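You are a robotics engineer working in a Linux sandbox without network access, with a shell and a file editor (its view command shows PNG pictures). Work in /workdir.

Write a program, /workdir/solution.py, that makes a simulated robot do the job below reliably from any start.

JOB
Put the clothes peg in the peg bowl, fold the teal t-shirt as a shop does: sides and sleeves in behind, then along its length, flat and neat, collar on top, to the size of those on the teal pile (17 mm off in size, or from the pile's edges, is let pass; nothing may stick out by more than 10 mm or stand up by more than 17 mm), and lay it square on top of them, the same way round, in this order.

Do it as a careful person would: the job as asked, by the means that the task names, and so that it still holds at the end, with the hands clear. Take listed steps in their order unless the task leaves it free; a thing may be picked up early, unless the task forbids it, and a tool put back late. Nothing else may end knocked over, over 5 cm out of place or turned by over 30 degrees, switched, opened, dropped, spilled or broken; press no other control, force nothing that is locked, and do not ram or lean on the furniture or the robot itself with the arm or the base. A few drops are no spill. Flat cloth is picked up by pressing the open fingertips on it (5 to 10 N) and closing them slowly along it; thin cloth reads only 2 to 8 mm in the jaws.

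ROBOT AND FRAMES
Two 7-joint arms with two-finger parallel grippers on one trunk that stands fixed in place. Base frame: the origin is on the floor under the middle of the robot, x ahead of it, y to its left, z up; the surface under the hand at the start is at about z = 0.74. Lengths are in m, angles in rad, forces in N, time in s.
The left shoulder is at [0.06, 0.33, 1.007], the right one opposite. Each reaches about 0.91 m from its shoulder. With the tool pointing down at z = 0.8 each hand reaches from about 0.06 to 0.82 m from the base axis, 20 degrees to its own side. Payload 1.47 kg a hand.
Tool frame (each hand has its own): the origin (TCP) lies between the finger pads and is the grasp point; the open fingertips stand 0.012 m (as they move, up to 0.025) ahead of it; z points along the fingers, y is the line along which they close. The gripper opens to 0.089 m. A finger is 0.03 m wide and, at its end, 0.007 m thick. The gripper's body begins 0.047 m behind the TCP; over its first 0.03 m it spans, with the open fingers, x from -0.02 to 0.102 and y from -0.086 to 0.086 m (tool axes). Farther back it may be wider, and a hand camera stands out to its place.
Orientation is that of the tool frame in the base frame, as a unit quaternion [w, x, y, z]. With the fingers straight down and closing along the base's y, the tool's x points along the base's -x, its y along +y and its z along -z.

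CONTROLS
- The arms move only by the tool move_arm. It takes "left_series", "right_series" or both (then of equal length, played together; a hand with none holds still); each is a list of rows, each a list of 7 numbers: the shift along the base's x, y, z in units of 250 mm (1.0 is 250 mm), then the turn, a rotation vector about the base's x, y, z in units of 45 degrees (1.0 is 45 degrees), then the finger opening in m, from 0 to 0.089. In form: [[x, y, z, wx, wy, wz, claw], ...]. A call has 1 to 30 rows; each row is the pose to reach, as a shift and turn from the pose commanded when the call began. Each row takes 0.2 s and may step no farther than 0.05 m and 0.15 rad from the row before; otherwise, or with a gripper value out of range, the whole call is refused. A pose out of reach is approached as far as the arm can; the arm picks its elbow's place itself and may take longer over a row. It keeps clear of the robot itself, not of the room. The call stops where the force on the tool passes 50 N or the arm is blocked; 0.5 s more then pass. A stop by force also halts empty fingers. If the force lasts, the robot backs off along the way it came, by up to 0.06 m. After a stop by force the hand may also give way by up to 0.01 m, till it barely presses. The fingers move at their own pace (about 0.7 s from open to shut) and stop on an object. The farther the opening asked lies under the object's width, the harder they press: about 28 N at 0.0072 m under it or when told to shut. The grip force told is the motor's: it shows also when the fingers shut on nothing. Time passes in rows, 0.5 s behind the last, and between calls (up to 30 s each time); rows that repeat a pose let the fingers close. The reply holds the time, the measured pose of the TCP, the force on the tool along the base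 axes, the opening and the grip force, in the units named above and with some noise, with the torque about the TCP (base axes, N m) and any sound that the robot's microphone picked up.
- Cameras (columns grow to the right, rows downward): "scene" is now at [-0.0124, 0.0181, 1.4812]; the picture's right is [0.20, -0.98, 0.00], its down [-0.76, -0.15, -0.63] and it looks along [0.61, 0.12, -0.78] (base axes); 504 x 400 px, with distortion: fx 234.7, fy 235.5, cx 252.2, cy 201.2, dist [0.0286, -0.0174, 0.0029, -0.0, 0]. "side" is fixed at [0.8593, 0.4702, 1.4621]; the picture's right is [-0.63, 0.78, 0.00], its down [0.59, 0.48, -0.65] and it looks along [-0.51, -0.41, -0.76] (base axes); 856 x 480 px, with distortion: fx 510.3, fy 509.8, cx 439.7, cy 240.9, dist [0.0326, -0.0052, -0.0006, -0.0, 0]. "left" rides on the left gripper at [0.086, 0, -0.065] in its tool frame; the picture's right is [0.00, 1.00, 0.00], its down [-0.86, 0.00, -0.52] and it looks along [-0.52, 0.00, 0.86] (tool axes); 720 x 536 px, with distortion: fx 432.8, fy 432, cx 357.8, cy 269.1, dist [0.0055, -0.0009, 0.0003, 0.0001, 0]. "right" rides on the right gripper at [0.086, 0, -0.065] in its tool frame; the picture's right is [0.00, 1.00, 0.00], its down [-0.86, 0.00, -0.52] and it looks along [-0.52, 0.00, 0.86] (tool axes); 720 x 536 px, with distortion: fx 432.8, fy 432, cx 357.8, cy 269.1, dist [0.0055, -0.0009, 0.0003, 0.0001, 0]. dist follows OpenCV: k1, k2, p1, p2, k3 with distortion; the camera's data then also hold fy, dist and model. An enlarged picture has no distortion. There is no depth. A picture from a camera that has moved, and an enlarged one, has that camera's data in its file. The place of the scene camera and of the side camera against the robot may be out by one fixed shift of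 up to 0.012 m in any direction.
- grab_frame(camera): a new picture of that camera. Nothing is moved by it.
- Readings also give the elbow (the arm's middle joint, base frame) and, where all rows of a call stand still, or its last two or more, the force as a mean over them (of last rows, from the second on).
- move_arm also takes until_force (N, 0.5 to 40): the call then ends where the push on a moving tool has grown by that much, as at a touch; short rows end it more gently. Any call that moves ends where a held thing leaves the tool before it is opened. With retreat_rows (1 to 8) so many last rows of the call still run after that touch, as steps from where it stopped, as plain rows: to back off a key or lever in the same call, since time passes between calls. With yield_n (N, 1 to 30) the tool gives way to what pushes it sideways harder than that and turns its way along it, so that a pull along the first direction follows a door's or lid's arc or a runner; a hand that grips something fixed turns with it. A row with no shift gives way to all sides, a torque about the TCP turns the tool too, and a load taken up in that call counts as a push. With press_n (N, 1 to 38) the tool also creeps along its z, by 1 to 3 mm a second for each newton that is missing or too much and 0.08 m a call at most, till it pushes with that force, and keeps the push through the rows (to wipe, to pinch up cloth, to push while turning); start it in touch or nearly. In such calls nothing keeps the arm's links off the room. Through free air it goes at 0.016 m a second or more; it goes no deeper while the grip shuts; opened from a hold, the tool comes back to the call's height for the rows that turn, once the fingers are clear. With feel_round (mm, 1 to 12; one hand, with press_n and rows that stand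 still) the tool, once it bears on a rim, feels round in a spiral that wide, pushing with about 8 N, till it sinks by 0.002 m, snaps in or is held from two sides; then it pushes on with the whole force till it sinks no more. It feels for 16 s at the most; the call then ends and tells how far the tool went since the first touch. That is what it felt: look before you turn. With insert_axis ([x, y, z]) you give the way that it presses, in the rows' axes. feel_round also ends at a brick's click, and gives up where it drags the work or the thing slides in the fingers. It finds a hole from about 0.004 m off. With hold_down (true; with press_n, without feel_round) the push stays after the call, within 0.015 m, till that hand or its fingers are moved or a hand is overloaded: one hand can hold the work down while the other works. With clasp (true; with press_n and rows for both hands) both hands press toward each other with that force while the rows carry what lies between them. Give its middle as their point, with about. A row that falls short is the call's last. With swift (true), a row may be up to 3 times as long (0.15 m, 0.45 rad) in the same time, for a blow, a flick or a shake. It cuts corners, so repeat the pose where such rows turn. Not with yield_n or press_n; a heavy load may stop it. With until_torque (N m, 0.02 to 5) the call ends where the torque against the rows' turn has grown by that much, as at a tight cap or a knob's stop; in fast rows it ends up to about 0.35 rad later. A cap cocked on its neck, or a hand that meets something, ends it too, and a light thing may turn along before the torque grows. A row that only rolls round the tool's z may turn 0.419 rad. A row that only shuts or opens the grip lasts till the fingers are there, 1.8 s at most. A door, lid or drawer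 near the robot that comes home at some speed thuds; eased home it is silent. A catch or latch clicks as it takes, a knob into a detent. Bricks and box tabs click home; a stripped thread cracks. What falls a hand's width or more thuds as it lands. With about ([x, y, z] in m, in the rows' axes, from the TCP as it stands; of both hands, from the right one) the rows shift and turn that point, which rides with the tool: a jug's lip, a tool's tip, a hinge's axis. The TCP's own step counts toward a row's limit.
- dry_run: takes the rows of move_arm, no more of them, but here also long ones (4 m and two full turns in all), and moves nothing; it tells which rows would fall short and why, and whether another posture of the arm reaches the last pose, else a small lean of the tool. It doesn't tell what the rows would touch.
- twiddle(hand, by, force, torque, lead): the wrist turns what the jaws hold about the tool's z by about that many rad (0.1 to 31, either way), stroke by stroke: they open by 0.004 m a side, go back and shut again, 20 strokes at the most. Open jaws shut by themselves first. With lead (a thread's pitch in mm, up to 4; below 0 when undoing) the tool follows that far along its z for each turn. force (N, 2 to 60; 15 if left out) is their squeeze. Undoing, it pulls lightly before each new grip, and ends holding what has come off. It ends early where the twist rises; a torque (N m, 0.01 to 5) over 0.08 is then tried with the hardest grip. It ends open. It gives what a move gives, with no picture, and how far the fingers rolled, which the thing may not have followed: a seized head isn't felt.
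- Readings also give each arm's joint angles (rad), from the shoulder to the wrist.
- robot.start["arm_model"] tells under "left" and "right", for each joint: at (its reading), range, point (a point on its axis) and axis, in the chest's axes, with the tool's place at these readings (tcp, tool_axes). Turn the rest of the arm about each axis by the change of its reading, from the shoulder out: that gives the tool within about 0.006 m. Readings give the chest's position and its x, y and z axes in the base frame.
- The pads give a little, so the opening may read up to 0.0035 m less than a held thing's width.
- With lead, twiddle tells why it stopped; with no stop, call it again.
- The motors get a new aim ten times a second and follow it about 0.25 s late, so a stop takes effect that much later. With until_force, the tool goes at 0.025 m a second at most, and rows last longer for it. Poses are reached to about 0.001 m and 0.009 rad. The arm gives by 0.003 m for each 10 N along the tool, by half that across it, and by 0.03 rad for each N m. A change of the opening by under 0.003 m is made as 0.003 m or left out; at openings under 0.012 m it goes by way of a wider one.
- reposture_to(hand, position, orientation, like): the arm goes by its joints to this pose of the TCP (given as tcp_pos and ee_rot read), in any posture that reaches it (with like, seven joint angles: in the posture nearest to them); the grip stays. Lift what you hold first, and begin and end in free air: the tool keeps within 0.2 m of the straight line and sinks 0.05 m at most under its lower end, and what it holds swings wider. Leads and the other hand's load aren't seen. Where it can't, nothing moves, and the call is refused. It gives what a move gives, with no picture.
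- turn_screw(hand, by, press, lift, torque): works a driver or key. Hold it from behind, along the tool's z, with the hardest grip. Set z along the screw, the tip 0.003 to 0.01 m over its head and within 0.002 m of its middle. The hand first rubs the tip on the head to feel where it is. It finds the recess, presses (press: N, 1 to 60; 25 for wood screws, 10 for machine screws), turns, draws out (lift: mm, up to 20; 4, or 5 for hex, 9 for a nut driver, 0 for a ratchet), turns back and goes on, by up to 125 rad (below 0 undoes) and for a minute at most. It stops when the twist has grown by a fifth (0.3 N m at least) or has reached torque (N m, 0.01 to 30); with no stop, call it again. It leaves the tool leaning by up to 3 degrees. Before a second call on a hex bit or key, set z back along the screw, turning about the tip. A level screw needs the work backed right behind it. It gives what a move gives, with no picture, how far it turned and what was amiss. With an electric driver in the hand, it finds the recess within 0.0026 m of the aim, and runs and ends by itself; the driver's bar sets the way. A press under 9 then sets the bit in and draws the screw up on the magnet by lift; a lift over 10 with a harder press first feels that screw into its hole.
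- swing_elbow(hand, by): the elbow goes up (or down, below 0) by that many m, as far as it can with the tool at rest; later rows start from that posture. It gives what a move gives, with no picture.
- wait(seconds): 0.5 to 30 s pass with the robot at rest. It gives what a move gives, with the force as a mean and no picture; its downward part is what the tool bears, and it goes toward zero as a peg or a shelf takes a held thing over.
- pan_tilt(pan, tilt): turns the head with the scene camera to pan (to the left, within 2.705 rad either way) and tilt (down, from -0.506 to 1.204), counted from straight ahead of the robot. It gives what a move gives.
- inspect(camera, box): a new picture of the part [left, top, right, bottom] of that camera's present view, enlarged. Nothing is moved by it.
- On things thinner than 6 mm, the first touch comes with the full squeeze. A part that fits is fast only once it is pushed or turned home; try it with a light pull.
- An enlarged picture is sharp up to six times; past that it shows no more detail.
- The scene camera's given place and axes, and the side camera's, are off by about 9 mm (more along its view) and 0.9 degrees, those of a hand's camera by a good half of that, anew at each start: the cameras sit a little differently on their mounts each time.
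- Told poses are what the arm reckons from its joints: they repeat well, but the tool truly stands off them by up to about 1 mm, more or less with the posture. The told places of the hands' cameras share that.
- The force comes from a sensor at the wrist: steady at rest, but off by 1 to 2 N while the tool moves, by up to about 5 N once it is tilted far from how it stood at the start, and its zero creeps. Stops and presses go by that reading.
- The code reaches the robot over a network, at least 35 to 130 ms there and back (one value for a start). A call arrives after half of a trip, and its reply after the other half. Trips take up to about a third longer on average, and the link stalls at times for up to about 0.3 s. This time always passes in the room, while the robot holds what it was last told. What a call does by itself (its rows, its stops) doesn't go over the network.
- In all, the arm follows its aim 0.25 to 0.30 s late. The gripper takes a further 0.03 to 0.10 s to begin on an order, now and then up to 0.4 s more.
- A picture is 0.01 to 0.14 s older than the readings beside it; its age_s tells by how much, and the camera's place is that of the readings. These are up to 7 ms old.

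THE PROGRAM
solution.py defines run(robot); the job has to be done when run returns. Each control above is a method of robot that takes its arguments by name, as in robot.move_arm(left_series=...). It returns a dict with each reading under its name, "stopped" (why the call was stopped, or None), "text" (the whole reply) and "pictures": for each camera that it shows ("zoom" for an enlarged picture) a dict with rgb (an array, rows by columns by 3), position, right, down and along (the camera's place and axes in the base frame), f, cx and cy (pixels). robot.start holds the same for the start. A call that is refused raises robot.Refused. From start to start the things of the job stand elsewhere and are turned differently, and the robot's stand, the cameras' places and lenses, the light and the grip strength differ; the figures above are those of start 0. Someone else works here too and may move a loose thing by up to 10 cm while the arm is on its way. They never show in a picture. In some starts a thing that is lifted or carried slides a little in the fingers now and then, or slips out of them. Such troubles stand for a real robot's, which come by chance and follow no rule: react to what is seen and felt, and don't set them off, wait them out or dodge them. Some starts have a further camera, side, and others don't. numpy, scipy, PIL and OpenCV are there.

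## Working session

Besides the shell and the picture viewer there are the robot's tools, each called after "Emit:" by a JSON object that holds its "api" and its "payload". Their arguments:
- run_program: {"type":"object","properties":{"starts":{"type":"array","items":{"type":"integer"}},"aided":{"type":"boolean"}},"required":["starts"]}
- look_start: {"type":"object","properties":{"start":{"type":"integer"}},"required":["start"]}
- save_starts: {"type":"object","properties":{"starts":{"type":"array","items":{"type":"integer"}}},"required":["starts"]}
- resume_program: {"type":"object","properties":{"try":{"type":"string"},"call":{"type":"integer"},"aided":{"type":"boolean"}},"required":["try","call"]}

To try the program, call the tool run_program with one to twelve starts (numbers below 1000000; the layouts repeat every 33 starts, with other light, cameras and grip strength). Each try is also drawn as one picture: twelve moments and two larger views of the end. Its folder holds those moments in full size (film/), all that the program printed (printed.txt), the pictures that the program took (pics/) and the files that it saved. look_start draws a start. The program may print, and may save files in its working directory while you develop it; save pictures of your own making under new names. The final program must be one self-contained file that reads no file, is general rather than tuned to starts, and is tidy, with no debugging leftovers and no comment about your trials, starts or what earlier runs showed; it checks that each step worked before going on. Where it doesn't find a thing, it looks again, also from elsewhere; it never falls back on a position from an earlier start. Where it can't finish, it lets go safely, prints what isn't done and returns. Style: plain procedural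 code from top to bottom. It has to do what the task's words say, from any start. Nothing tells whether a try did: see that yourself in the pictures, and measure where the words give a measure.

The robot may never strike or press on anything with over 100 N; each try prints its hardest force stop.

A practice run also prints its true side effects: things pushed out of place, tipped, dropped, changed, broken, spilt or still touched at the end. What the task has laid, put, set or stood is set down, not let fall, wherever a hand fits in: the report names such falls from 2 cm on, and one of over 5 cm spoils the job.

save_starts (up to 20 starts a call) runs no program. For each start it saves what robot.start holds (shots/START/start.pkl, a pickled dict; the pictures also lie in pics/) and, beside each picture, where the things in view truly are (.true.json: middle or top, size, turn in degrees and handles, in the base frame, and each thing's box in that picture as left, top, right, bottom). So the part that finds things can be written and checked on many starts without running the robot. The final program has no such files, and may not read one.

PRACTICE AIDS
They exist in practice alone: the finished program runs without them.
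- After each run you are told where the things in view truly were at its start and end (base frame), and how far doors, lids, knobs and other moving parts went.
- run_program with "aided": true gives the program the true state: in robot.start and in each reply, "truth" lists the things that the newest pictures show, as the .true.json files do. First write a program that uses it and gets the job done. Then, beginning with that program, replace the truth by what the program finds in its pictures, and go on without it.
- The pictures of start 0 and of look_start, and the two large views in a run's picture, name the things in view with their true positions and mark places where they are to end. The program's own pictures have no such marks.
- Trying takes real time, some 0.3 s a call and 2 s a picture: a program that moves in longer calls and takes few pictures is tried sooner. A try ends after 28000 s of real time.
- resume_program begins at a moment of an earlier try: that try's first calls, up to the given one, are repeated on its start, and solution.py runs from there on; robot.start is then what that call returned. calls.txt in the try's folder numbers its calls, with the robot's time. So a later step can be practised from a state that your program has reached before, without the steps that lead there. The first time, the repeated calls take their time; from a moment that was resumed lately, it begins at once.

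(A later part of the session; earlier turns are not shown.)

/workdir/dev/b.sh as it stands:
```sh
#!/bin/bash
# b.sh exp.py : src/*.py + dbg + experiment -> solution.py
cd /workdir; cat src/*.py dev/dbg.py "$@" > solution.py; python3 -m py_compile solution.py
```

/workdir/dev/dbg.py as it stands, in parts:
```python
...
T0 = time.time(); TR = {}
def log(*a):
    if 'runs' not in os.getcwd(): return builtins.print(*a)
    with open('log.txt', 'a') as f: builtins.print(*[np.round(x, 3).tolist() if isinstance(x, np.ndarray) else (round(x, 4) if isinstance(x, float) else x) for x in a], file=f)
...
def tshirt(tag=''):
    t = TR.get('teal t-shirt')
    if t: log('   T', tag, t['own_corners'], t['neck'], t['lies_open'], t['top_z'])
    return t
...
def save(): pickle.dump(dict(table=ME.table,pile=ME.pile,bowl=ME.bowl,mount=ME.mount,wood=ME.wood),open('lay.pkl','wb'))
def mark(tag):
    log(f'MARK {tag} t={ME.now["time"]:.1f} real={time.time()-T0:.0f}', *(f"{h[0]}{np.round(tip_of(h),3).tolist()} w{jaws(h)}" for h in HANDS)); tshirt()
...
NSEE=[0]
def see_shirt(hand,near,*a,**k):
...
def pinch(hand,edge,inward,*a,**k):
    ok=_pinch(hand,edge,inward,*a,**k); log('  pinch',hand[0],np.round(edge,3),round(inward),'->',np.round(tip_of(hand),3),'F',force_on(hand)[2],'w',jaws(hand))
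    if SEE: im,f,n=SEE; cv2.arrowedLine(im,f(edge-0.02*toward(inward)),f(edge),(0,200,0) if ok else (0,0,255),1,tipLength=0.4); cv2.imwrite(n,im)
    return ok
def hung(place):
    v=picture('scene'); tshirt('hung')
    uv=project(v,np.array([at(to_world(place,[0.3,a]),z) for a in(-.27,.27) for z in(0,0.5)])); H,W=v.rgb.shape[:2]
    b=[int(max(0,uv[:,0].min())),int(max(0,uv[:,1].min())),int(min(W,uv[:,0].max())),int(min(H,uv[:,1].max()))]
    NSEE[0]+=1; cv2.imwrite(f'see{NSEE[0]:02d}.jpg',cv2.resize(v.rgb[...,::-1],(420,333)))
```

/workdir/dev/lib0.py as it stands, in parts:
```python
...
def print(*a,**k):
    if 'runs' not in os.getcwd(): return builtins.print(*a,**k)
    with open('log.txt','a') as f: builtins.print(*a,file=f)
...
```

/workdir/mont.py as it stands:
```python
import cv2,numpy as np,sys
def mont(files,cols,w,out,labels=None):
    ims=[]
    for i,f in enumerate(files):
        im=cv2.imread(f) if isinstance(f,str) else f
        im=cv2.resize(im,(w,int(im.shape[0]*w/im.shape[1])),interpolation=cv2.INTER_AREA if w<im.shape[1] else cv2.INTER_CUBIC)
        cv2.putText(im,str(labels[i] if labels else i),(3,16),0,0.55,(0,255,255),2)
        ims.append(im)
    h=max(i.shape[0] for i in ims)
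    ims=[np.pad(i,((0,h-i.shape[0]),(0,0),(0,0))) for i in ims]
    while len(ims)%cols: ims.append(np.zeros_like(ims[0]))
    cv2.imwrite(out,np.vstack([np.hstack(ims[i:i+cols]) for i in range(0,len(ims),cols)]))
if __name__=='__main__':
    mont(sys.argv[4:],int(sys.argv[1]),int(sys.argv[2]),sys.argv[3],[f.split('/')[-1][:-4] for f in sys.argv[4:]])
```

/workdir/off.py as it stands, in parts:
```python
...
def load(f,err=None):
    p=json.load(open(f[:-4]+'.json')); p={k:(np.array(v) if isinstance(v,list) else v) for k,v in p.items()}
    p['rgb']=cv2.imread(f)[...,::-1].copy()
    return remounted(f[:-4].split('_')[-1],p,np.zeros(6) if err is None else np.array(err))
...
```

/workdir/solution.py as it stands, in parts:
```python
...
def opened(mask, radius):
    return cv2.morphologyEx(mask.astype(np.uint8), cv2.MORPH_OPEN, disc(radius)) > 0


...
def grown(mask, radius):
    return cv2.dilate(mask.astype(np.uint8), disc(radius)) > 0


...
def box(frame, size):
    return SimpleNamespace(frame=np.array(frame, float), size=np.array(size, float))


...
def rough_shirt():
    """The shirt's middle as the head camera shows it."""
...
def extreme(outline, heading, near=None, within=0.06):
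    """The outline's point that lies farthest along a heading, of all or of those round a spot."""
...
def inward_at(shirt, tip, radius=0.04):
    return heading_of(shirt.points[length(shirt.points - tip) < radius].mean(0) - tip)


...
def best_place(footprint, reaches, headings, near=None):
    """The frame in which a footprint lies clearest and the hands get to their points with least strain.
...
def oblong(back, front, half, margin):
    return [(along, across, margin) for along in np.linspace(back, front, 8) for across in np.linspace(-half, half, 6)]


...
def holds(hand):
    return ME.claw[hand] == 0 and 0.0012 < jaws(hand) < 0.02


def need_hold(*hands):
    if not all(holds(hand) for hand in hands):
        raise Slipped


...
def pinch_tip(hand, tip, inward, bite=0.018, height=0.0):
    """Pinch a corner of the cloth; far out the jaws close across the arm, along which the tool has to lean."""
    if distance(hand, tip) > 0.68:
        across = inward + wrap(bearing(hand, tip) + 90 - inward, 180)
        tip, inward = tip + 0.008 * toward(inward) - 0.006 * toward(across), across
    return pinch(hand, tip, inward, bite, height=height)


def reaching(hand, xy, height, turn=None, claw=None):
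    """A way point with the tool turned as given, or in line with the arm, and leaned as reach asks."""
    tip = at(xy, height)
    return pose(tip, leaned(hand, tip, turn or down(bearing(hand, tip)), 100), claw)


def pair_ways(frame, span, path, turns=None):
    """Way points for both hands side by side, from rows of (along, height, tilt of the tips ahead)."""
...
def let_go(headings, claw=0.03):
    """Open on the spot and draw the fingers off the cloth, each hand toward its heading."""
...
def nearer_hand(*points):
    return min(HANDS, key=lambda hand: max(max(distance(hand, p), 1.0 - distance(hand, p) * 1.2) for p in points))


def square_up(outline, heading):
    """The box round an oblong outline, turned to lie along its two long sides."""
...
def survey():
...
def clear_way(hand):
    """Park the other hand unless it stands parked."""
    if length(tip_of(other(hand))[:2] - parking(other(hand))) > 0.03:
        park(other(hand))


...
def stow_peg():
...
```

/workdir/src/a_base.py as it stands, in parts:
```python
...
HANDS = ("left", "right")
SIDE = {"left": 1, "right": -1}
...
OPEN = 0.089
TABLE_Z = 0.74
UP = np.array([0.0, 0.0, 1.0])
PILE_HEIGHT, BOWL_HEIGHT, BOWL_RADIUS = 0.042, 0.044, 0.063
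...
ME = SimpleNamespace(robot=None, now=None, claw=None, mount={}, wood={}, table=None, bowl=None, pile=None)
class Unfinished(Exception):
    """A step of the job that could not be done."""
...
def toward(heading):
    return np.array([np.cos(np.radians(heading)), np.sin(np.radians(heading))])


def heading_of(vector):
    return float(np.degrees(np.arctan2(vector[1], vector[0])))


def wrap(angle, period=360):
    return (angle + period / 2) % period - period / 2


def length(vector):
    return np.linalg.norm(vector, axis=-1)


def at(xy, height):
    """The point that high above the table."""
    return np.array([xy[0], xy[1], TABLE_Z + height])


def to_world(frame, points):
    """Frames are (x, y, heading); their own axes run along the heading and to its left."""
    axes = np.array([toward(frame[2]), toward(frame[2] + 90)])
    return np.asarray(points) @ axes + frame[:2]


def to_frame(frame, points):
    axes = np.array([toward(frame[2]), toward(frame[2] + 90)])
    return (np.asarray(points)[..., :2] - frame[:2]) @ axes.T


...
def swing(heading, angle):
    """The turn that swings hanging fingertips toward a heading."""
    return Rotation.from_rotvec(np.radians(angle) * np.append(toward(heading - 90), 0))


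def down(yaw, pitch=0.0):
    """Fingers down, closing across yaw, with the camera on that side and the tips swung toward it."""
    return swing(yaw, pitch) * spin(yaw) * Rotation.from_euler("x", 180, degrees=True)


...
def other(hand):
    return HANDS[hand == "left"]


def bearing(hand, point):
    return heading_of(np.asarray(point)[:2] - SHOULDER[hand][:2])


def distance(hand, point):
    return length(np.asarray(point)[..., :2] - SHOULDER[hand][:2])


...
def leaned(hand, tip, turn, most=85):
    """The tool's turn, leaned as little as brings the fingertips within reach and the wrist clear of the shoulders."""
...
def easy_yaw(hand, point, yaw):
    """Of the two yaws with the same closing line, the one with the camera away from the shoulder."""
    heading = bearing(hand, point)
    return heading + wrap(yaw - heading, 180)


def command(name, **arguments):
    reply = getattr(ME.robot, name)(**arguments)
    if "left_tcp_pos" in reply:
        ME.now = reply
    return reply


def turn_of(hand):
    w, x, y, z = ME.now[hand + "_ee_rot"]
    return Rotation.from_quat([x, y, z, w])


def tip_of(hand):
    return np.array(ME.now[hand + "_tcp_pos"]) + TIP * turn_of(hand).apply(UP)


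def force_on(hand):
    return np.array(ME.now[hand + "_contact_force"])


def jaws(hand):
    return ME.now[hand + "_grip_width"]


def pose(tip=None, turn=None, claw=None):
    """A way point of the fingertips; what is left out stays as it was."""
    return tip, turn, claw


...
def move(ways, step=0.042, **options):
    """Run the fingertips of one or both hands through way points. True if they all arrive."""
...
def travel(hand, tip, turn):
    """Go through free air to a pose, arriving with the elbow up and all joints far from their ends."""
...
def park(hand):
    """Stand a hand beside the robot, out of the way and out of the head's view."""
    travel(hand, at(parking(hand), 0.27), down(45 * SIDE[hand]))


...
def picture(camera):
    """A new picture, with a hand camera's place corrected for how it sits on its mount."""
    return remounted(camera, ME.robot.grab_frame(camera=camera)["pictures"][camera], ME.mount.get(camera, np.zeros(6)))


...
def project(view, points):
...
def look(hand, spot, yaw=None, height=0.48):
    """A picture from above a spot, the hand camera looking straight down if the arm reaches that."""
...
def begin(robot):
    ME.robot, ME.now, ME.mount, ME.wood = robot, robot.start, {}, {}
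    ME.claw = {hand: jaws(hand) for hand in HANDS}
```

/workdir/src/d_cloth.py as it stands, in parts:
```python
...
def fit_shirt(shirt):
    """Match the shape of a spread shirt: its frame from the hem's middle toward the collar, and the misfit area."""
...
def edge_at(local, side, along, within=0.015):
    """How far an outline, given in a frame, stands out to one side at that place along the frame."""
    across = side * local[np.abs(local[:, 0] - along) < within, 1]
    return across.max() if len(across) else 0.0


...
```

View /workdir/v/a.png

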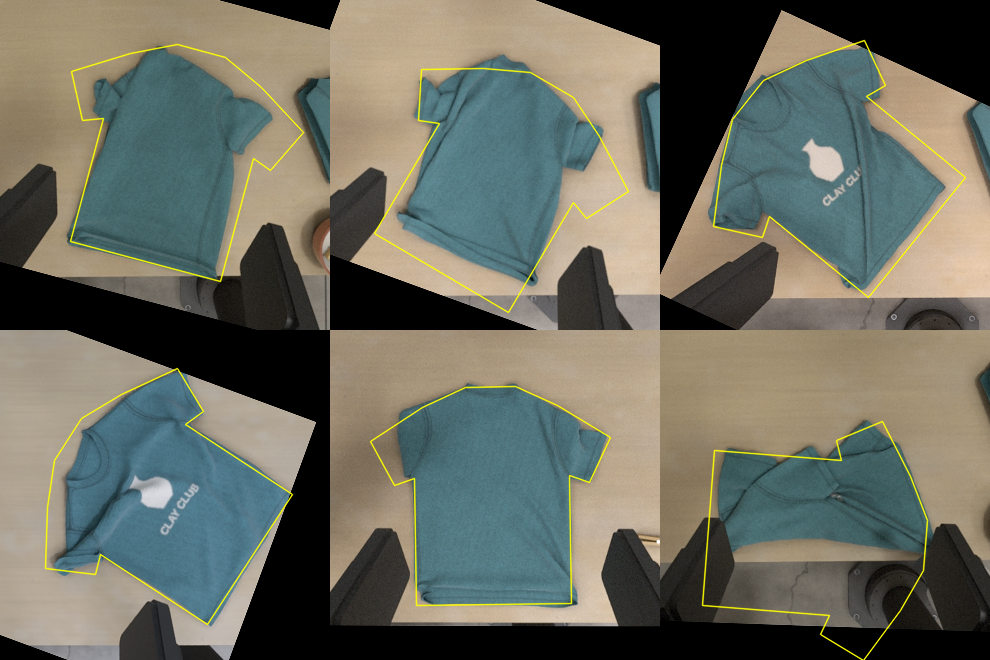

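```bash
cd /workdir && cat > src/f_unfold.py <<'E'


# ---------------------------------------------------------------- spreading the shirt

def find_shirt():
    """Look for the shirt wherever it lies, and map it from above."""
    for _ in range(3):
        middle = rough_shirt()
        shirt = see_shirt("left" if distance("left", middle) < 0.8 else nearer_hand(middle), middle)
        if shirt is not None:
            return shirt
    raise Unfinished("the shirt was not found")


def face_up(shirt):
    return opened(shirt.white & ~grown(~shirt.cloth, 6), 2).sum() * shirt.cell ** 2 > 0.0006


def lift_by_tip(shirt, tip):
    hand = "left" if distance("left", tip) < 0.84 else nearer_hand(tip)
    clear_way(hand)
    pinch_tip(hand, tip, inward_at(shirt, tip), 0.022, 0.012)
    move({hand: [pose(tip_of(hand) + 0.1 * UP), reaching(hand, shirt.points.mean(0), 0.35)]})
    need_hold(hand)
    return hand


def take_far_tip(holder):
    """Trail the hanging shirt onto the table and take the end that touches first."""
    hand = other(holder)
    lane = best_place(oblong(-0.04, 0.3, 0.08, 0.02), [(hand, 0, 0, 0.6), (holder, 0, 0, 0.72), (holder, 0.42, 0, 0.7)],
                      90 * SIDE[holder] + np.arange(-60, 61, 15))
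    move({holder: [reaching(holder, tip_of(holder), 0.58), reaching(holder, to_world(lane, [-0.03, 0]), 0.58)]})
    move({holder: [reaching(holder, to_world(lane, [along, 0]), height)
                   for along, height in ((-0.01, 0.52), (0.1, 0.42), (0.3, 0.25), (0.42, 0.15))]}, step=0.035)
    need_hold(holder)
    for bite in (0.018, 0.026, 0.032):
        shirt = see_shirt(hand, to_world(lane, [0.05, 0]), None, 0.36, whole=False)
        if shirt is None:
            break
        tip = extreme(shirt.outline[np.abs(to_frame(lane, shirt.outline)[:, 1]) < 0.2], lane[2] + 180)
        if pinch_tip(hand, tip, inward_at(shirt, tip, 0.03), bite):
            break
        let_go({hand: lane[2] + 180})
    need_hold(*HANDS)


def pull_taut(frame, spans, turns, hang):
    """Draw the hands apart till the cloth between them pulls; gives the span at which it just does."""
    pulls = []
    for span in spans:
        move(pair_ways(frame, span, hang, turns))
        pulls.append((force_on("right") - force_on("left"))[:2] @ toward(frame[2] + 90))
        if pulls[-1] > np.median(pulls[:-1] or pulls) + 1.3:
            return span - 0.005
    return spans[-1]


def lay_down(place, spans, depth, turns=None, drag=0.0):
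    """Hang the shirt from both hands and lay it toward the robot, the hands ending either side of a place."""
    hang = [(0.6 * depth, depth + 0.05, 20)]
    move({hand: [reaching(hand, tip_of(hand), max(0.2, tip_of(hand)[2] - TABLE_Z), turn_of(hand))] for hand in HANDS})
    move(pair_ways(place, spans[0], [(0.3 * depth, 0.8 * depth, 10)] + hang, turns))
    need_hold(*HANDS)
    span = pull_taut(place, spans, turns, hang)
    hung(place)
    move(pair_ways(place, span, [(depth + drag + 0.01, depth + 0.05, 30)], turns), step=0.03)
    command("wait", seconds=0.6)
    move(pair_ways(place, span, [(depth + drag - 0.01, depth, 30), (0.8 * depth + drag / 2, 0.82 * depth, 30),
                                 (0.49 * depth, 0.47 * depth, 30), (0.10, 0.08, 35), (0.04, 0.025, 35), (0, 0.008, 35)],
                   turns), step=0.035)
    need_hold(*HANDS)


def shake_out(shirt, tip):
    """From a sleeve by way of the opposite corner of the hem and the other sleeve to a shirt that lies open."""
    hand = lift_by_tip(shirt, tip)
    side = SIDE[hand]
    take_far_tip(hand)
    reaches = [(h, along, SIDE[h] * 0.24, easy) for h in HANDS for along, easy in ((0, 0.7), (0.32, 0.8))]
    place = best_place(oblong(0, 0.3, 0.2, 0.02) + oblong(0, 0.05, 0.25, 0.02), reaches + [(hand, 0.3, -0.09 * side, 0.62)],
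                       np.arange(-70, 71, 10))
    lay_down(place, np.arange(0.38, 0.53, 0.015), 0.32)
    let_go({hand: place[2] + 135 * side})
    for bite in (0.018, 0.026, 0.032):
        shirt = see_shirt(hand, to_world(place, [0.18, 0]), None, whole=False)
        if shirt is None:
            break
        tip = extreme(shirt.outline, place[2] - 10 * side)
        if pinch_tip(hand, tip, inward_at(shirt, tip), bite):
            break
        let_go({hand: place[2]})
    need_hold(*HANDS)
    reaches = [(h, along, SIDE[h] * 0.165, easy) for h in HANDS for along, easy in ((0, 0.7), (0.4, 0.84))]
    reaches += [(hand, 0, -0.165 * side, 0.62), (other(hand), 0.3, -0.24 * side, 0.66)]
    place = best_place(oblong(0, 0.34, 0.2, 0.02) + [(0.3, -0.25 * side, 0.03)], reaches, -side * np.arange(5, 46, 5))
    lay_down(place, np.arange(0.25, 0.4, 0.015), 0.4)
    let_go({h: place[2] + 140 * SIDE[h] for h in HANDS})


def flat_place():
    sleeves = [(along, side * across, 0.0) for side in (1, -1) for along, across in ((0.33, 0.24), (0.24, 0.195), (0.39, 0.2))]
    reaches = [(hand, along, SIDE[hand] * 0.145, easy) for hand in HANDS for along, easy in ((0, 0.70), (0.46, 0.84))]
    return best_place(oblong(0, 0.44, 0.16, 0.018) + sleeves, reaches, np.arange(-40, 41, 5))


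def hem_corners(shirt, frame):
    return {hand: extreme(shirt.outline, frame[2] + 135 * SIDE[hand], to_world(frame, [0, 0.155 * SIDE[hand]]), 0.08)
            for hand in HANDS}


def hem_in_reach(shirt, frame):
    return abs(wrap(frame[2])) < 80 and all(distance(hand, corner) < 0.82 for hand, corner in hem_corners(shirt, frame).items())


def lay_by_hem(shirt, frame, place):
    """Take the hem by its very corners, the jaws closing along it, and lay the shirt flat at a place."""
    corners = hem_corners(shirt, frame)
    heading = heading_of(corners["left"] - corners["right"]) - 90
    order = sorted(HANDS, key=lambda hand: -corners[hand][0])
    clear_way(order[0])
    for hand in order:
        pinch(hand, corners[hand] + 0.008 * toward(heading), heading - 90 * SIDE[hand], 0.02, turn=down(heading))
        need_hold(hand)
    lay_down(place, np.arange(0.24, 0.315, 0.01), 0.45, {hand: down(place[2]) for hand in HANDS})
    let_go({hand: place[2] + 140 * SIDE[hand] for hand in HANDS})


def spread_shirt():
    """Work on the shirt till it lies flat on its face, hem toward the robot; gives its map and frame."""
    place, lays, shakes = flat_place(), 0, 0
    for _ in range(12):
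        shirt = find_shirt()
        frame, misfit = fit_shirt(shirt)
        note("spread", frame, misfit, face_up(shirt), lays, shakes)
        try:
            if lays and misfit < 0.002 * lays and not face_up(shirt) and abs(wrap(frame[2] - place[2])) < 15:
                return shirt, frame
            if misfit < 0.025 and not face_up(shirt) and hem_in_reach(shirt, frame) and lays < 3:
                lays += 1
                lay_by_hem(shirt, frame, place)
            elif misfit < 0.025:
                side, lays = 1 if face_up(shirt) else -1, 0
                shake_out(shirt, extreme(shirt.outline, frame[2] + 90 * side, to_world(frame, [0.33, 0.24 * side]), 0.12))
            else:
                lays, shakes = 0, shakes + 1
                shake_out(shirt, extreme(shirt.outline, -40 + 137 * (shakes - 1)))
        except Slipped:
            set_down(place)
    raise Unfinished("the shirt could not be spread flat")


def set_down(place):
    """Lower whatever cloth the hands still hold onto free table, and let go."""
    for hand in HANDS:
        if not holds(hand):
            move({hand: [reaching(hand, tip_of(hand), max(tip_of(hand)[2] - TABLE_Z, 0.12), turn_of(hand), OPEN)]})
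            park(hand)
    holders = [hand for hand in HANDS if holds(hand)]
    if holders:
        if max(tip_of(hand)[2] for hand in holders) > TABLE_Z + 0.06:
            for along, height in ((0.3, 0.5), (0.25, 0.3), (0.08, 0.03)):
                ways = pair_ways(place, 0.2, [(along, height, 0)])
                move({hand: ways[hand] for hand in holders})
        let_go({hand: place[2] + 140 * SIDE[hand] for hand in holders})
E
cat > src/g_fold.py <<'E'


# ---------------------------------------------------------------- folding

def fold_over(hand, edge, goal):
    """Pinch an edge of the cloth, carry it over in an arc and set it down at a goal."""
    way = heading_of(goal - edge)
    if not pinch(hand, edge, way, 0.02):
        let_go({hand: way + 180})
        return False
    start, turn = tip_of(hand)[:2], turn_of(hand)
    arc = []
    for part in np.arange(1, 7) / 6:
        tip = at(start + (goal - start) * (part + (1 - np.cos(np.pi * part)) / 2) / 2,
                 0.35 * length(goal - start) * np.sin(np.pi * part) + 0.022 * part)
        arc.append(pose(tip, leaned(hand, tip, swing(way, -35 * part) * down(easy_yaw(hand, edge, way + 90)))))
    move({hand: arc}, step=0.03)
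    let_go({hand: way}, 0.026)
    return True


def draw_flap(hand, edge, way, by):
    """Take a folded flap lightly by its free edge, without the layers under it, and draw it farther in."""
    if pinch(hand, edge, way + 180, 0.018, press=1.5, height=0.003):
        tip, ahead = tip_of(hand), np.append(toward(way), 0)
        move({hand: [pose(tip + part * by * ahead + rise * UP) for part, rise in ((0.15, 0.02), (0.6, 0.03), (1, 0.012))]},
             step=0.02)
    let_go({hand: way}, 0.026)


def see_in_frame(frame):
    """The shirt's outline in a frame of its own, from the hand that gets over it best."""
    middle = to_world(frame, [0.22, 0])
    hand = nearer_hand(middle)
    clear_way(hand)
    shirt = see_shirt(hand, middle, None, 0.5, 0.008)
    if shirt is None:
        raise Slipped
    return to_frame(frame, shirt.outline)


def fold_side(frame, flat, side):
    """Fold one sleeve and side in, then draw in the hem's end till the fold runs straight."""
    inward = frame[2] - 90 * side
    sleeve = flat[(flat[:, 0] > 0.2) & (flat[:, 0] < 0.4)]
    tip = extreme(sleeve, 90 * side - 15 * side)
    edge, goal = to_world(frame, [tip, [tip[0] - 0.015, side * (2 * HALF_WIDTH + 0.005) - tip[1]]])
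    for _ in range(3):
        hand = nearer_hand(edge, goal)
        clear_way(hand)
        if fold_over(hand, edge, goal):
            break
    spread = edge_at(flat, side, 0.04)
    for _ in range(3):
        outline = see_in_frame(frame)
        note("side", side, np.array([edge_at(outline, side, along) for along in (0.03, 0.1, 0.17, 0.24, 0.31, 0.38)]))
        now = edge_at(outline, side, 0.04)
        if now < HALF_WIDTH + 0.003:
            break
        along = outline[:, 0].min() + 0.025
        if now > spread - 0.01:
            edge, goal = to_world(frame, [[along, side * now], [along, side * (2 * HALF_WIDTH + 0.005 - now)]])
            hand = nearer_hand(edge, goal)
            clear_way(hand)
            fold_over(hand, edge, goal)
        else:
            edge = to_world(frame, [along, side * (2 * now - spread)])
            hand = nearer_hand(edge)
            clear_way(hand)
            draw_flap(hand, edge, inward, 2 * (now - HALF_WIDTH + 0.004))


def measure(expected, level=0.012):
    """The folded shirt on the table as a box, headed like the box that is expected."""
    hand = nearer_hand(expected.frame[:2])
    clear_way(hand)
    shirt = see_shirt(hand, expected.frame[:2], None, 0.28 + expected.size[0] / 2, level)
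    if shirt is None:
        raise Slipped
    found = square_up(shirt.outline, expected.frame[2])
    found.fill = len(shirt.points) * shirt.cell ** 2 / found.size.prod()
    note("box", found.frame, found.size, found.fill)
    return found


def slide(start, goal, height=0.0):
    """Rest the open fingers on the middle of the folded shirt, and shift and turn it from one frame to another."""
    hand = nearer_hand(start[:2], goal[:2])
    clear_way(hand)
    angle = 1.06 * (goal[2] - start[2])
    yaw = bearing(hand, goal) - angle / 2
    turn = leaned(hand, at(max(start, goal, key=lambda frame: distance(hand, frame)), height + 0.02), down(yaw))
    travel(hand, at(start, height + 0.13), turn)
    move({hand: [pose(at(start, height + 0.05), turn, 0.085)]})
    move({hand: [pose(at(start, height - 0.01))]}, step=0.01, until_force=2.5)
    tip = at(goal, tip_of(hand)[2] - TABLE_Z)
    move({hand: [pose(tip)] + [pose(tip, leaned(hand, tip, down(yaw + angle * part))) for part in (0.5, 1)]}, step=0.012)
    move({hand: [pose(tip + 0.07 * UP, leaned(hand, tip + 0.07 * UP, turn_of(hand)))]})


def bring_to(folded, goal):
    """Slide the folded shirt to a frame on the table; gives its box there."""
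    for _ in range(3):
        if length(goal[:2] - folded.frame[:2]) < 0.02 and abs(goal[2] - folded.frame[2]) < 8:
            break
        slide(folded.frame, goal)
        folded = measure(box(goal, folded.size))
    return folded


def side_by_side(heading):
    """Turns for two hands that work close together: jaws closing along a heading, wrists leaning apart."""
    return {hand: down(heading + 90 * SIDE[hand], -15) for hand in HANDS}


def pinch_both(frame, span, inward, **grip):
    """Pinch an end of the folded shirt with both hands, either side of a frame's origin."""
    turns = side_by_side(frame[2])
    clear_way("right")
    for hand in HANDS[::-1]:
        pinch(hand, to_world(frame, [0, SIDE[hand] * span / 2]), inward, press=7, turn=turns[hand], **grip)
        need_hold(hand)


def fold_length(strip):
    """Carry the hem over to the collar with both hands; gives the packet's box, headed toward the collar."""
    half, span = strip.size[0] / 2, 0.1
    reaches = [(hand, along, SIDE[hand] * 0.05, easy) for hand in HANDS for along, easy in ((-half, 0.66), (half - 0.04, 0.74))]
    place = best_place(oblong(-half, half, 0.1, 0.025), reaches, strip.frame[2] + np.arange(-20, 21, 5), strip.frame)
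    strip = bring_to(strip, place)
    hem = np.array([*to_world(strip.frame, [-strip.size[0] / 2, 0]), strip.frame[2]])
    pinch_both(hem, span, hem[2], bite=0.028, width=0.05, height=0.012)
    end = strip.size[0] - 0.03
    arc = [(0.02 + (end - 0.02) * (part + (1 - np.cos(np.pi * part)) / 2) / 2,
            0.275 * end * np.sin(np.pi * part) + 0.035 * part, -20 * part) for part in np.arange(1, 9) / 8]
    move(pair_ways(hem, span, arc, side_by_side(hem[2])), step=0.03)
    need_hold(*HANDS)
    let_go({hand: hem[2] for hand in HANDS}, 0.035)
    return measure(box([*to_world(hem, [0.75 * strip.size[0], 0]), hem[2]], [0.22, 0.18]), 0.018)


def fold_shirt(shirt, frame):
    flat = to_frame(frame, shirt.outline)
    for side in (-1, 1):
        fold_side(frame, flat, side)
    return fold_length(measure(box([*to_world(frame, [0.22, 0]), frame[2]], [0.44, 0.18])))


# ---------------------------------------------------------------- onto the pile

def turn_round(packet):
    """Slide the packet to where both hands reach it, and turn it till its collar points at the robot."""
    ring = [(*(0.15 * toward(heading)), 0.005) for heading in range(0, 360, 20)]
    reaches = [(hand, 0.1, SIDE[hand] * 0.06, 0.64) for hand in HANDS]
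    place = best_place(ring, reaches, np.arange(-30, 31, 10), packet.frame)
    return bring_to(packet, place + [0, 0, 180 if packet.frame[2] > place[2] else -180])


def lay_on_pile(packet):
    """Lift the packet by its fold with both hands and lay it over, face up, on the pile."""
    span = 0.124
    fold = np.array([*to_world(packet.frame, [-packet.size[0] / 2, 0]), wrap(packet.frame[2] + 180)])
    pinch_both(fold, span, packet.frame[2], bite=0.032, width=0.055, height=0.03)
    move(pair_ways(fold, span, [(-0.03, 0.06, 0), (-0.1, 0.18, 0), (-0.16, 0.31, 0)], side_by_side(fold[2])), step=0.03)
    need_hold(*HANDS)
    near = np.array([*to_world(ME.pile.frame, [-ME.pile.size[0] / 2, 0]), ME.pile.frame[2]])
    turns = side_by_side(near[2])
    move(pair_ways(near, span, [(0.225, PILE_HEIGHT + 0.27, 0)], turns), step=0.03)
    need_hold(*HANDS)
    command("wait", seconds=0.6)
    path = [(0.225, 0.225, 0), (0.185, 0.19, 10), (0.115, 0.14, 20), (0.055, 0.08, 30), (0.02, 0.035, 35), (0.005, 0.018, 35)]
    move(pair_ways(near, span, [(along, PILE_HEIGHT + height, tilt) for along, height, tilt in path], turns), step=0.025)
    let_go({hand: near[2] + 180 for hand in HANDS}, 0.035)
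E
sed -i 's/^BODY_SHAPE = \(.*\)$/BODY_SHAPE = \1\nHALF_WIDTH = 0.088/' src/a_base.py
python3 - <<'E'
s=open('/workdir/dev/dbg.py').read()
s=s[:s.index('def hung')]+'''def hung(place): pass
def note(*a): log(f'  [{ME.now["time"]:.0f}]',*a)
def traced(name):
    f=globals()[name]
    def g(*a,**k):
        try: r=f(*a,**k)
        except Slipped: log('SLIPPED in',name,*(f"{h[0]}{np.round(tip_of(h),3).tolist()} w{jaws(h)}" for h in HANDS)); raise
        log(f'{name} t={ME.now["time"]:.1f} real={time.time()-T0:.0f}', r if isinstance(r,(float,np.ndarray,bool,np.bool_)) else '')
        return r
    globals()[name]=g
for _n in 'take_far_tip pull_taut best_place shake_out lay_by_hem spread_shirt fold_side fold_length turn_round lay_on_pile'.split(): traced(_n)
def zoom(cam,c,r,h=0.0,name=None):
    v=picture(cam)
    uv=project(v,np.array([[c[0]+a,c[1]+b,TABLE_Z+h] for a in(-r,r) for b in(-r,r)])); H,W=v.rgb.shape[:2]
    z=ME.robot.inspect(camera=cam,box=[int(max(0,uv[:,0].min())),int(max(0,uv[:,1].min())),int(min(W,uv[:,0].max())),int(min(H,uv[:,1].max()))])
    im=z['pictures']['zoom']['rgb'][...,::-1]; NSEE[0]+=1; cv2.imwrite(f'see{NSEE[0]:02d}.jpg',cv2.resize(im,None,fx=500/im.shape[1],fy=500/im.shape[1],interpolation=cv2.INTER_AREA))
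'''
open('/workdir/dev/dbg.py','w').write(s)
E
cat > dev/x7.py <<'E'
def run(robot):
    begin(robot); survey(); stow_peg(); save(); mark('peg')
    try:
        shirt,frame=spread_shirt(); tshirt()
        packet=turn_round(fold_shirt(shirt,frame)); tshirt()
        lay_on_pile(packet)
        h=nearer_hand(ME.pile.frame[:2]); park(other(h)); look(h,ME.pile.frame[:2],None,0.38); park(h); zoom('scene',ME.pile.frame[:2],0.15,0.05); mark('end'); log('pile',ME.pile.frame,ME.pile.size)
    except Slipped: mark('SLIPPED')
E
sed -i 's/for _ in range(12):/for _ in range(6):/' src/f_unfold.py
dev/b.sh dev/x7.py && python3 -m pyflakes solution.py 2>/dev/null | head; python3 - <<'E'
from off import *
L=pickle.load(open('lays.pkl','rb')); print(type(L), (L[0] if 0 in L else list(L.items())[0]))
E
```

```text
<class 'dict'> {'pile': array([ 0.713, -0.103, 20.   ]), 'bowl': array([ 0.478, -0.068]), 'heap': array([0.709, 0.25 ]), 'table': namespace(frame=array([ 0.74186283,  0.2688816 , -1.18730927]), size=array([0.72137875, 1.49294364]))}
```

Emit:
{"api": "run_program", "payload": {"starts": [0,3,4,7,10,13,17,26], "aided": true}}

```text
start 0: the program ran to its end; ended at 684 s after 376 calls; force stops 1, the hardest at 50 N; side effects: none; picture: runs/047_start0/film.png
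truly, at the start (base frame, m): clothes peg middle [0.443, 0.144, 0.746], turned 89.0 degrees; peg bowl middle [0.478, -0.068, 0.763], turned 86.0 degrees; teal t-shirt middle [0.709, 0.25, 0.766], its own corners (two of the hem, then the upper outer ends) [[0.725, 0.241, 0.741], [0.7, 0.303, 0.741], [0.684, 0.342, 0.745], [0.763, 0.167, 0.741]], the middle of its top edge [0.726, 0.364, 0.741], 24% lying open; folded teal t-shirt middle [0.713, -0.104, 0.771], turned -70.0 degrees; folded teal t-shirt middle [0.721, -0.095, 0.75], turned -72.0 degrees
truly, at the end (base frame, m): clothes peg middle [0.476, -0.066, 0.752], turned 137.0 degrees; peg bowl middle [0.478, -0.068, 0.763], turned 86.0 degrees; teal t-shirt middle [0.692, -0.108, 0.798], its own corners (two of the hem, then the upper outer ends) [[0.743, -0.018, 0.789], [0.748, -0.145, 0.786], [0.783, -0.155, 0.782], [0.711, -0.07, 0.794]], the middle of its top edge [0.794, -0.034, 0.783], 29% lying open

start 3: the program crashed; ended at 536 s after 285 calls; force stops 0; side effects: none; picture: runs/047_start3/film.png
truly, at the start (base frame, m): clothes peg middle [0.325, 0.102, 0.746], turned 24.0 degrees; peg bowl middle [0.348, -0.108, 0.763], turned -179.0 degrees; teal t-shirt middle [0.579, 0.292, 0.766], its own corners (two of the hem, then the upper outer ends) [[0.598, 0.294, 0.741], [0.544, 0.332, 0.741], [0.509, 0.356, 0.745], [0.669, 0.252, 0.741]], the middle of its top edge [0.532, 0.397, 0.741], 24% lying open; folded teal t-shirt middle [0.565, 0.041, 0.771], turned -74.0 degrees; folded teal t-shirt middle [0.574, 0.053, 0.75], turned -77.0 degrees
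truly, at the end (base frame, m): clothes peg middle [0.345, -0.111, 0.752], turned 38.0 degrees; peg bowl middle [0.348, -0.108, 0.763], turned -179.0 degrees; teal t-shirt middle [0.556, 0.439, 0.745], its own corners (two of the hem, then the upper outer ends) [[0.515, 0.186, 0.743], [0.318, 0.366, 0.748], [0.451, 0.667, 0.753], [0.741, 0.367, 0.741]], the middle of its top edge [0.683, 0.573, 0.742], 88% lying open; folded teal t-shirt middle [0.565, 0.041, 0.771], turned -74.0 degrees; folded teal t-shirt middle [0.574, 0.053, 0.75], turned -77.0 degrees
Traceback (most recent call last):
  File "solution.py", line 1302, in run
    shirt,frame=spread_shirt(); tshirt()
                ~~~~~~~~~~~~^^
  File "solution.py", line 1288, in g
    try: r=f(*a,**k)
           ~^^^^^^^^
  File "solution.py", line 1030, in spread_shirt
    raise Unfinished("the shirt could not be spread flat")
<run_path>.Unfinished: the shirt could not be spread flat

start 4: the program ran to its end; ended at 548 s after 298 calls; force stops 0; side effects: none; picture: runs/047_start4/film.png
truly, at the start (base frame, m): clothes peg middle [0.471, 0.173, 0.746], turned -159.0 degrees; peg bowl middle [0.399, -0.182, 0.763], turned -86.0 degrees; teal t-shirt middle [0.593, 0.288, 0.766], its own corners (two of the hem, then the upper outer ends) [[0.611, 0.282, 0.741], [0.574, 0.338, 0.741], [0.551, 0.373, 0.745], [0.662, 0.217, 0.741]], the middle of its top edge [0.587, 0.402, 0.741], 24% lying open; folded teal t-shirt middle [0.628, -0.036, 0.771], turned -83.0 degrees; folded teal t-shirt middle [0.64, -0.027, 0.75], turned -86.0 degrees
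truly, at the end (base frame, m): clothes peg middle [0.396, -0.177, 0.752], turned 124.0 degrees; peg bowl middle [0.399, -0.182, 0.763], turned -86.0 degrees; teal t-shirt middle [0.606, -0.036, 0.797], its own corners (two of the hem, then the upper outer ends) [[0.672, 0.079, 0.768], [0.681, -0.118, 0.793], [0.619, -0.035, 0.787], [0.623, 0.005, 0.796]], the middle of its top edge [0.733, -0.013, 0.783], 31% lying open

start 7: the program crashed; ended at 533 s after 291 calls; force stops 0; side effects: none; picture: runs/047_start7/film.png
truly, at the start (base frame, m): clothes peg middle [0.388, 0.111, 0.746], turned 165.0 degrees; peg bowl middle [0.377, -0.06, 0.763], turned -128.0 degrees; teal t-shirt middle [0.618, 0.4, 0.766], its own corners (two of the hem, then the upper outer ends) [[0.636, 0.395, 0.741], [0.599, 0.45, 0.741], [0.575, 0.485, 0.745], [0.688, 0.33, 0.741]], the middle of its top edge [0.612, 0.515, 0.741], 24% lying open; folded teal t-shirt middle [0.705, 0.047, 0.771], turned -116.0 degrees; folded teal t-shirt middle [0.713, 0.051, 0.75], turned -118.0 degrees
truly, at the end (base frame, m): clothes peg middle [0.373, -0.053, 0.752], turned 129.0 degrees; peg bowl middle [0.377, -0.06, 0.763], turned -128.0 degrees; teal t-shirt middle [0.571, 0.397, 0.747], its own corners (two of the hem, then the upper outer ends) [[0.492, 0.238, 0.742], [0.372, 0.333, 0.758], [0.541, 0.652, 0.746], [0.715, 0.229, 0.741]], the middle of its top edge [0.734, 0.481, 0.75], 78% lying open
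Traceback (most recent call last):
  File "solution.py", line 1302, in run
    shirt,frame=spread_shirt(); tshirt()
                ~~~~~~~~~~~~^^
  File "solution.py", line 1288, in g
    try: r=f(*a,**k)
           ~^^^^^^^^
  File "solution.py", line 1030, in spread_shirt
    raise Unfinished("the shirt could not be spread flat")
<run_path>.Unfinished: the shirt could not be spread flat

start 10: the program ran to its end; ended at 593 s after 325 calls; force stops 1, the hardest at 50 N; side effects: none; picture: runs/047_start10/film.png
truly, at the start (base frame, m): clothes peg middle [0.441, 0.096, 0.746], turned 53.0 degrees; peg bowl middle [0.409, -0.155, 0.763], turned -12.0 degrees; teal t-shirt middle [0.669, 0.21, 0.766], its own corners (two of the hem, then the upper outer ends) [[0.684, 0.198, 0.741], [0.671, 0.263, 0.741], [0.662, 0.304, 0.745], [0.708, 0.119, 0.741]], the middle of its top edge [0.707, 0.318, 0.741], 24% lying open; folded teal t-shirt middle [0.662, -0.105, 0.771], turned -72.0 degrees; folded teal t-shirt middle [0.671, -0.095, 0.75], turned -74.0 degrees
truly, at the end (base frame, m): clothes peg middle [0.406, -0.157, 0.752], turned 27.0 degrees; peg bowl middle [0.409, -0.155, 0.763], turned -12.0 degrees; teal t-shirt middle [0.656, -0.095, 0.795], its own corners (two of the hem, then the upper outer ends) [[0.707, -0.053, 0.79], [0.707, -0.17, 0.783], [0.727, -0.143, 0.786], [0.687, 0.008, 0.774]], the middle of its top edge [0.765, -0.051, 0.781], 33% lying open

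start 13: the program crashed; ended at 509 s after 283 calls; force stops 0; side effects: none; picture: runs/047_start13/film.png
truly, at the start (base frame, m): clothes peg middle [0.406, 0.039, 0.746], turned -83.0 degrees; peg bowl middle [0.34, -0.184, 0.763], turned 71.0 degrees; teal t-shirt middle [0.569, 0.187, 0.766], its own corners (two of the hem, then the upper outer ends) [[0.584, 0.176, 0.741], [0.566, 0.24, 0.741], [0.554, 0.281, 0.745], [0.614, 0.099, 0.741]], the middle of its top edge [0.598, 0.298, 0.741], 23% lying open; folded teal t-shirt middle [0.595, -0.239, 0.771], turned -79.0 degrees; folded teal t-shirt middle [0.606, -0.226, 0.75], turned -82.0 degrees
truly, at the end (base frame, m): clothes peg middle [0.34, -0.187, 0.752], turned -61.0 degrees; peg bowl middle [0.34, -0.184, 0.763], turned 71.0 degrees; teal t-shirt middle [0.518, 0.185, 0.747], its own corners (two of the hem, then the upper outer ends) [[0.343, 0.058, 0.748], [0.456, 0.356, 0.743], [0.628, 0.311, 0.741], [0.564, 0.013, 0.741]], the middle of its top edge [0.7, 0.147, 0.742], 78% lying open
Traceback (most recent call last):
  File "solution.py", line 1302, in run
    shirt,frame=spread_shirt(); tshirt()
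                ~~~~~~~~~~~~^^
  File "solution.py", line 1288, in g
    try: r=f(*a,**k)
           ~^^^^^^^^
  File "solution.py", line 1030, in spread_shirt
    raise Unfinished("the shirt could not be spread flat")
<run_path>.Unfinished: the shirt could not be spread flat

start 17: the program ran to its end; ended at 690 s after 372 calls; force stops 0; side effects: none; picture: runs/047_start17/film.png
truly, at the start (base frame, m): clothes peg middle [0.338, 0.175, 0.746], turned -139.0 degrees; peg bowl middle [0.344, -0.081, 0.763], turned -94.0 degrees; teal t-shirt middle [0.571, 0.261, 0.766], its own corners (two of the hem, then the upper outer ends) [[0.587, 0.251, 0.741], [0.565, 0.314, 0.741], [0.551, 0.354, 0.745], [0.62, 0.175, 0.741]], the middle of its top edge [0.594, 0.373, 0.741], 23% lying open; folded teal t-shirt middle [0.625, -0.022, 0.771], turned -103.0 degrees; folded teal t-shirt middle [0.634, -0.023, 0.75], turned -106.0 degrees
truly, at the end (base frame, m): clothes peg middle [0.341, -0.083, 0.752], turned -139.0 degrees; peg bowl middle [0.344, -0.081, 0.763], turned -94.0 degrees; teal t-shirt middle [0.615, -0.018, 0.794], its own corners (two of the hem, then the upper outer ends) [[0.626, 0.046, 0.796], [0.604, -0.102, 0.783], [0.658, -0.035, 0.783], [0.721, 0.038, 0.783]], the middle of its top edge [0.744, -0.076, 0.755], 33% lying open; tool pack middle [0.41, -0.875, 0.752], turned -2.0 degrees

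start 26: the program crashed; ended at 206 s after 115 calls; force stops 0; side effects: smock is still touched; picture: runs/047_start26/film.png
truly, at the start (base frame, m): clothes peg middle [0.348, 0.078, 0.746], turned 95.0 degrees; peg bowl middle [0.351, -0.08, 0.763], turned 98.0 degrees; teal t-shirt middle [0.588, 0.238, 0.766], its own corners (two of the hem, then the upper outer ends) [[0.603, 0.226, 0.741], [0.588, 0.291, 0.741], [0.578, 0.332, 0.745], [0.628, 0.147, 0.741]], the middle of its top edge [0.623, 0.347, 0.741], 24% lying open; folded teal t-shirt middle [0.622, -0.114, 0.771], turned -114.0 degrees; folded teal t-shirt middle [0.631, -0.109, 0.75], turned -117.0 degrees
truly, at the end (base frame, m): clothes peg middle [0.349, -0.078, 0.752], turned 126.0 degrees; peg bowl middle [0.351, -0.08, 0.763], turned 98.0 degrees; teal t-shirt middle [0.436, 0.285, 0.77], its own corners (two of the hem, then the upper outer ends) [[0.46, 0.202, 0.788], [0.472, 0.111, 0.742], [0.291, 0.135, 0.746], [0.503, 0.473, 0.888]], the middle of its top edge [0.46, 0.307, 0.755], 42% lying open; folded teal t-shirt middle [0.622, -0.114, 0.771], turned -114.0 degrees; folded teal t-shirt middle [0.631, -0.109, 0.75], turned -117.0 degrees
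solution.py:547: RuntimeWarning: Mean of empty slice.
  return heading_of(shirt.points[length(shirt.points - tip) < radius].mean(0) - tip)
  ret = um.true_divide(
Traceback (most recent call last):
  File "solution.py", line 1302, in run
    shirt,frame=spread_shirt(); tshirt()
                ~~~~~~~~~~~~^^
  File "solution.py", line 1288, in g
    try: r=f(*a,**k)
           ~^^^^^^^^
  File "solution.py", line 1024, in spread_shirt
    shake_out(shirt, extreme(shirt.outline, frame[2] + 90 * side, to_world(frame, [0.33, 0.24 * side]), 0.12))
    ~~~~~~~~~^^^^^^^^^^^^^^^^^^^^^^^^^^^^^^^^^^^^^^^^^^^^^^^^^^^^^^^^^^^^^^^^^^^^^^^^^^^^^^^^^^^^^^^^^^^^^^^^^
  File "solution.py", line 1288, in g
    try: r=f(*a,**k)
           ~^^^^^^^^
  File "solution.py", line 959, in shake_out
    take_far_tip(hand)
    ~~~~~~~~~~~~^^^^^^
  File "solution.py", line 1288, in g
    try: r=f(*a,**k)
           ~^^^^^^^^
  File "solution.py", line 922, in take_far_tip
    if pinch_tip(hand, tip, inward_at(shirt, tip, 0.03), bite):
       ~~~~~~~~~^^^^^^^^^^^^^^^^^^^^^^^^^^^^^^^^^^^^^^^^^^^^^^
  File "solution.py", line 658, in pinch_tip
    return pinch(hand, tip, inward, bite, height=height)
  File "solution.py", line 1280, in pinch
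    ok=_pinch(hand,edge,inward,*a,**k); log('  pinch',hand[0],np.round(edge,3),round(inward),'->',np.round(tip_of(hand),3),'F',force_on(hand)[2],'w',jaws(hand))
  File "solution.py", line 642, in pinch
    turn = leaned(hand, tip, turn or down(easy_yaw(hand, edge, inward + 90)))
                                     ~~~~^^^^^^^^^^^^^^^^^^^^^^^^^^^^^^^^^^^
  File "solution.py", line 85, in down
    return swing(yaw, pitch) * spin(yaw) * Rotation.from_euler("x", 180, degrees=True)
           ~~~~~~~~~~~~~~~~~~^~~~~~~~~~~
  File "scipy/spatial/transform/_rotation.pyx", line 2692, in scipy.spatial.transform._rotation.Rotation.__mul__
  File "scipy/spatial/transform/_rotation.pyx", line 870, in scipy.spatial.transform._rotation.Rotation.__init__
ValueError: Found zero norm quaternions in `quat`.
```

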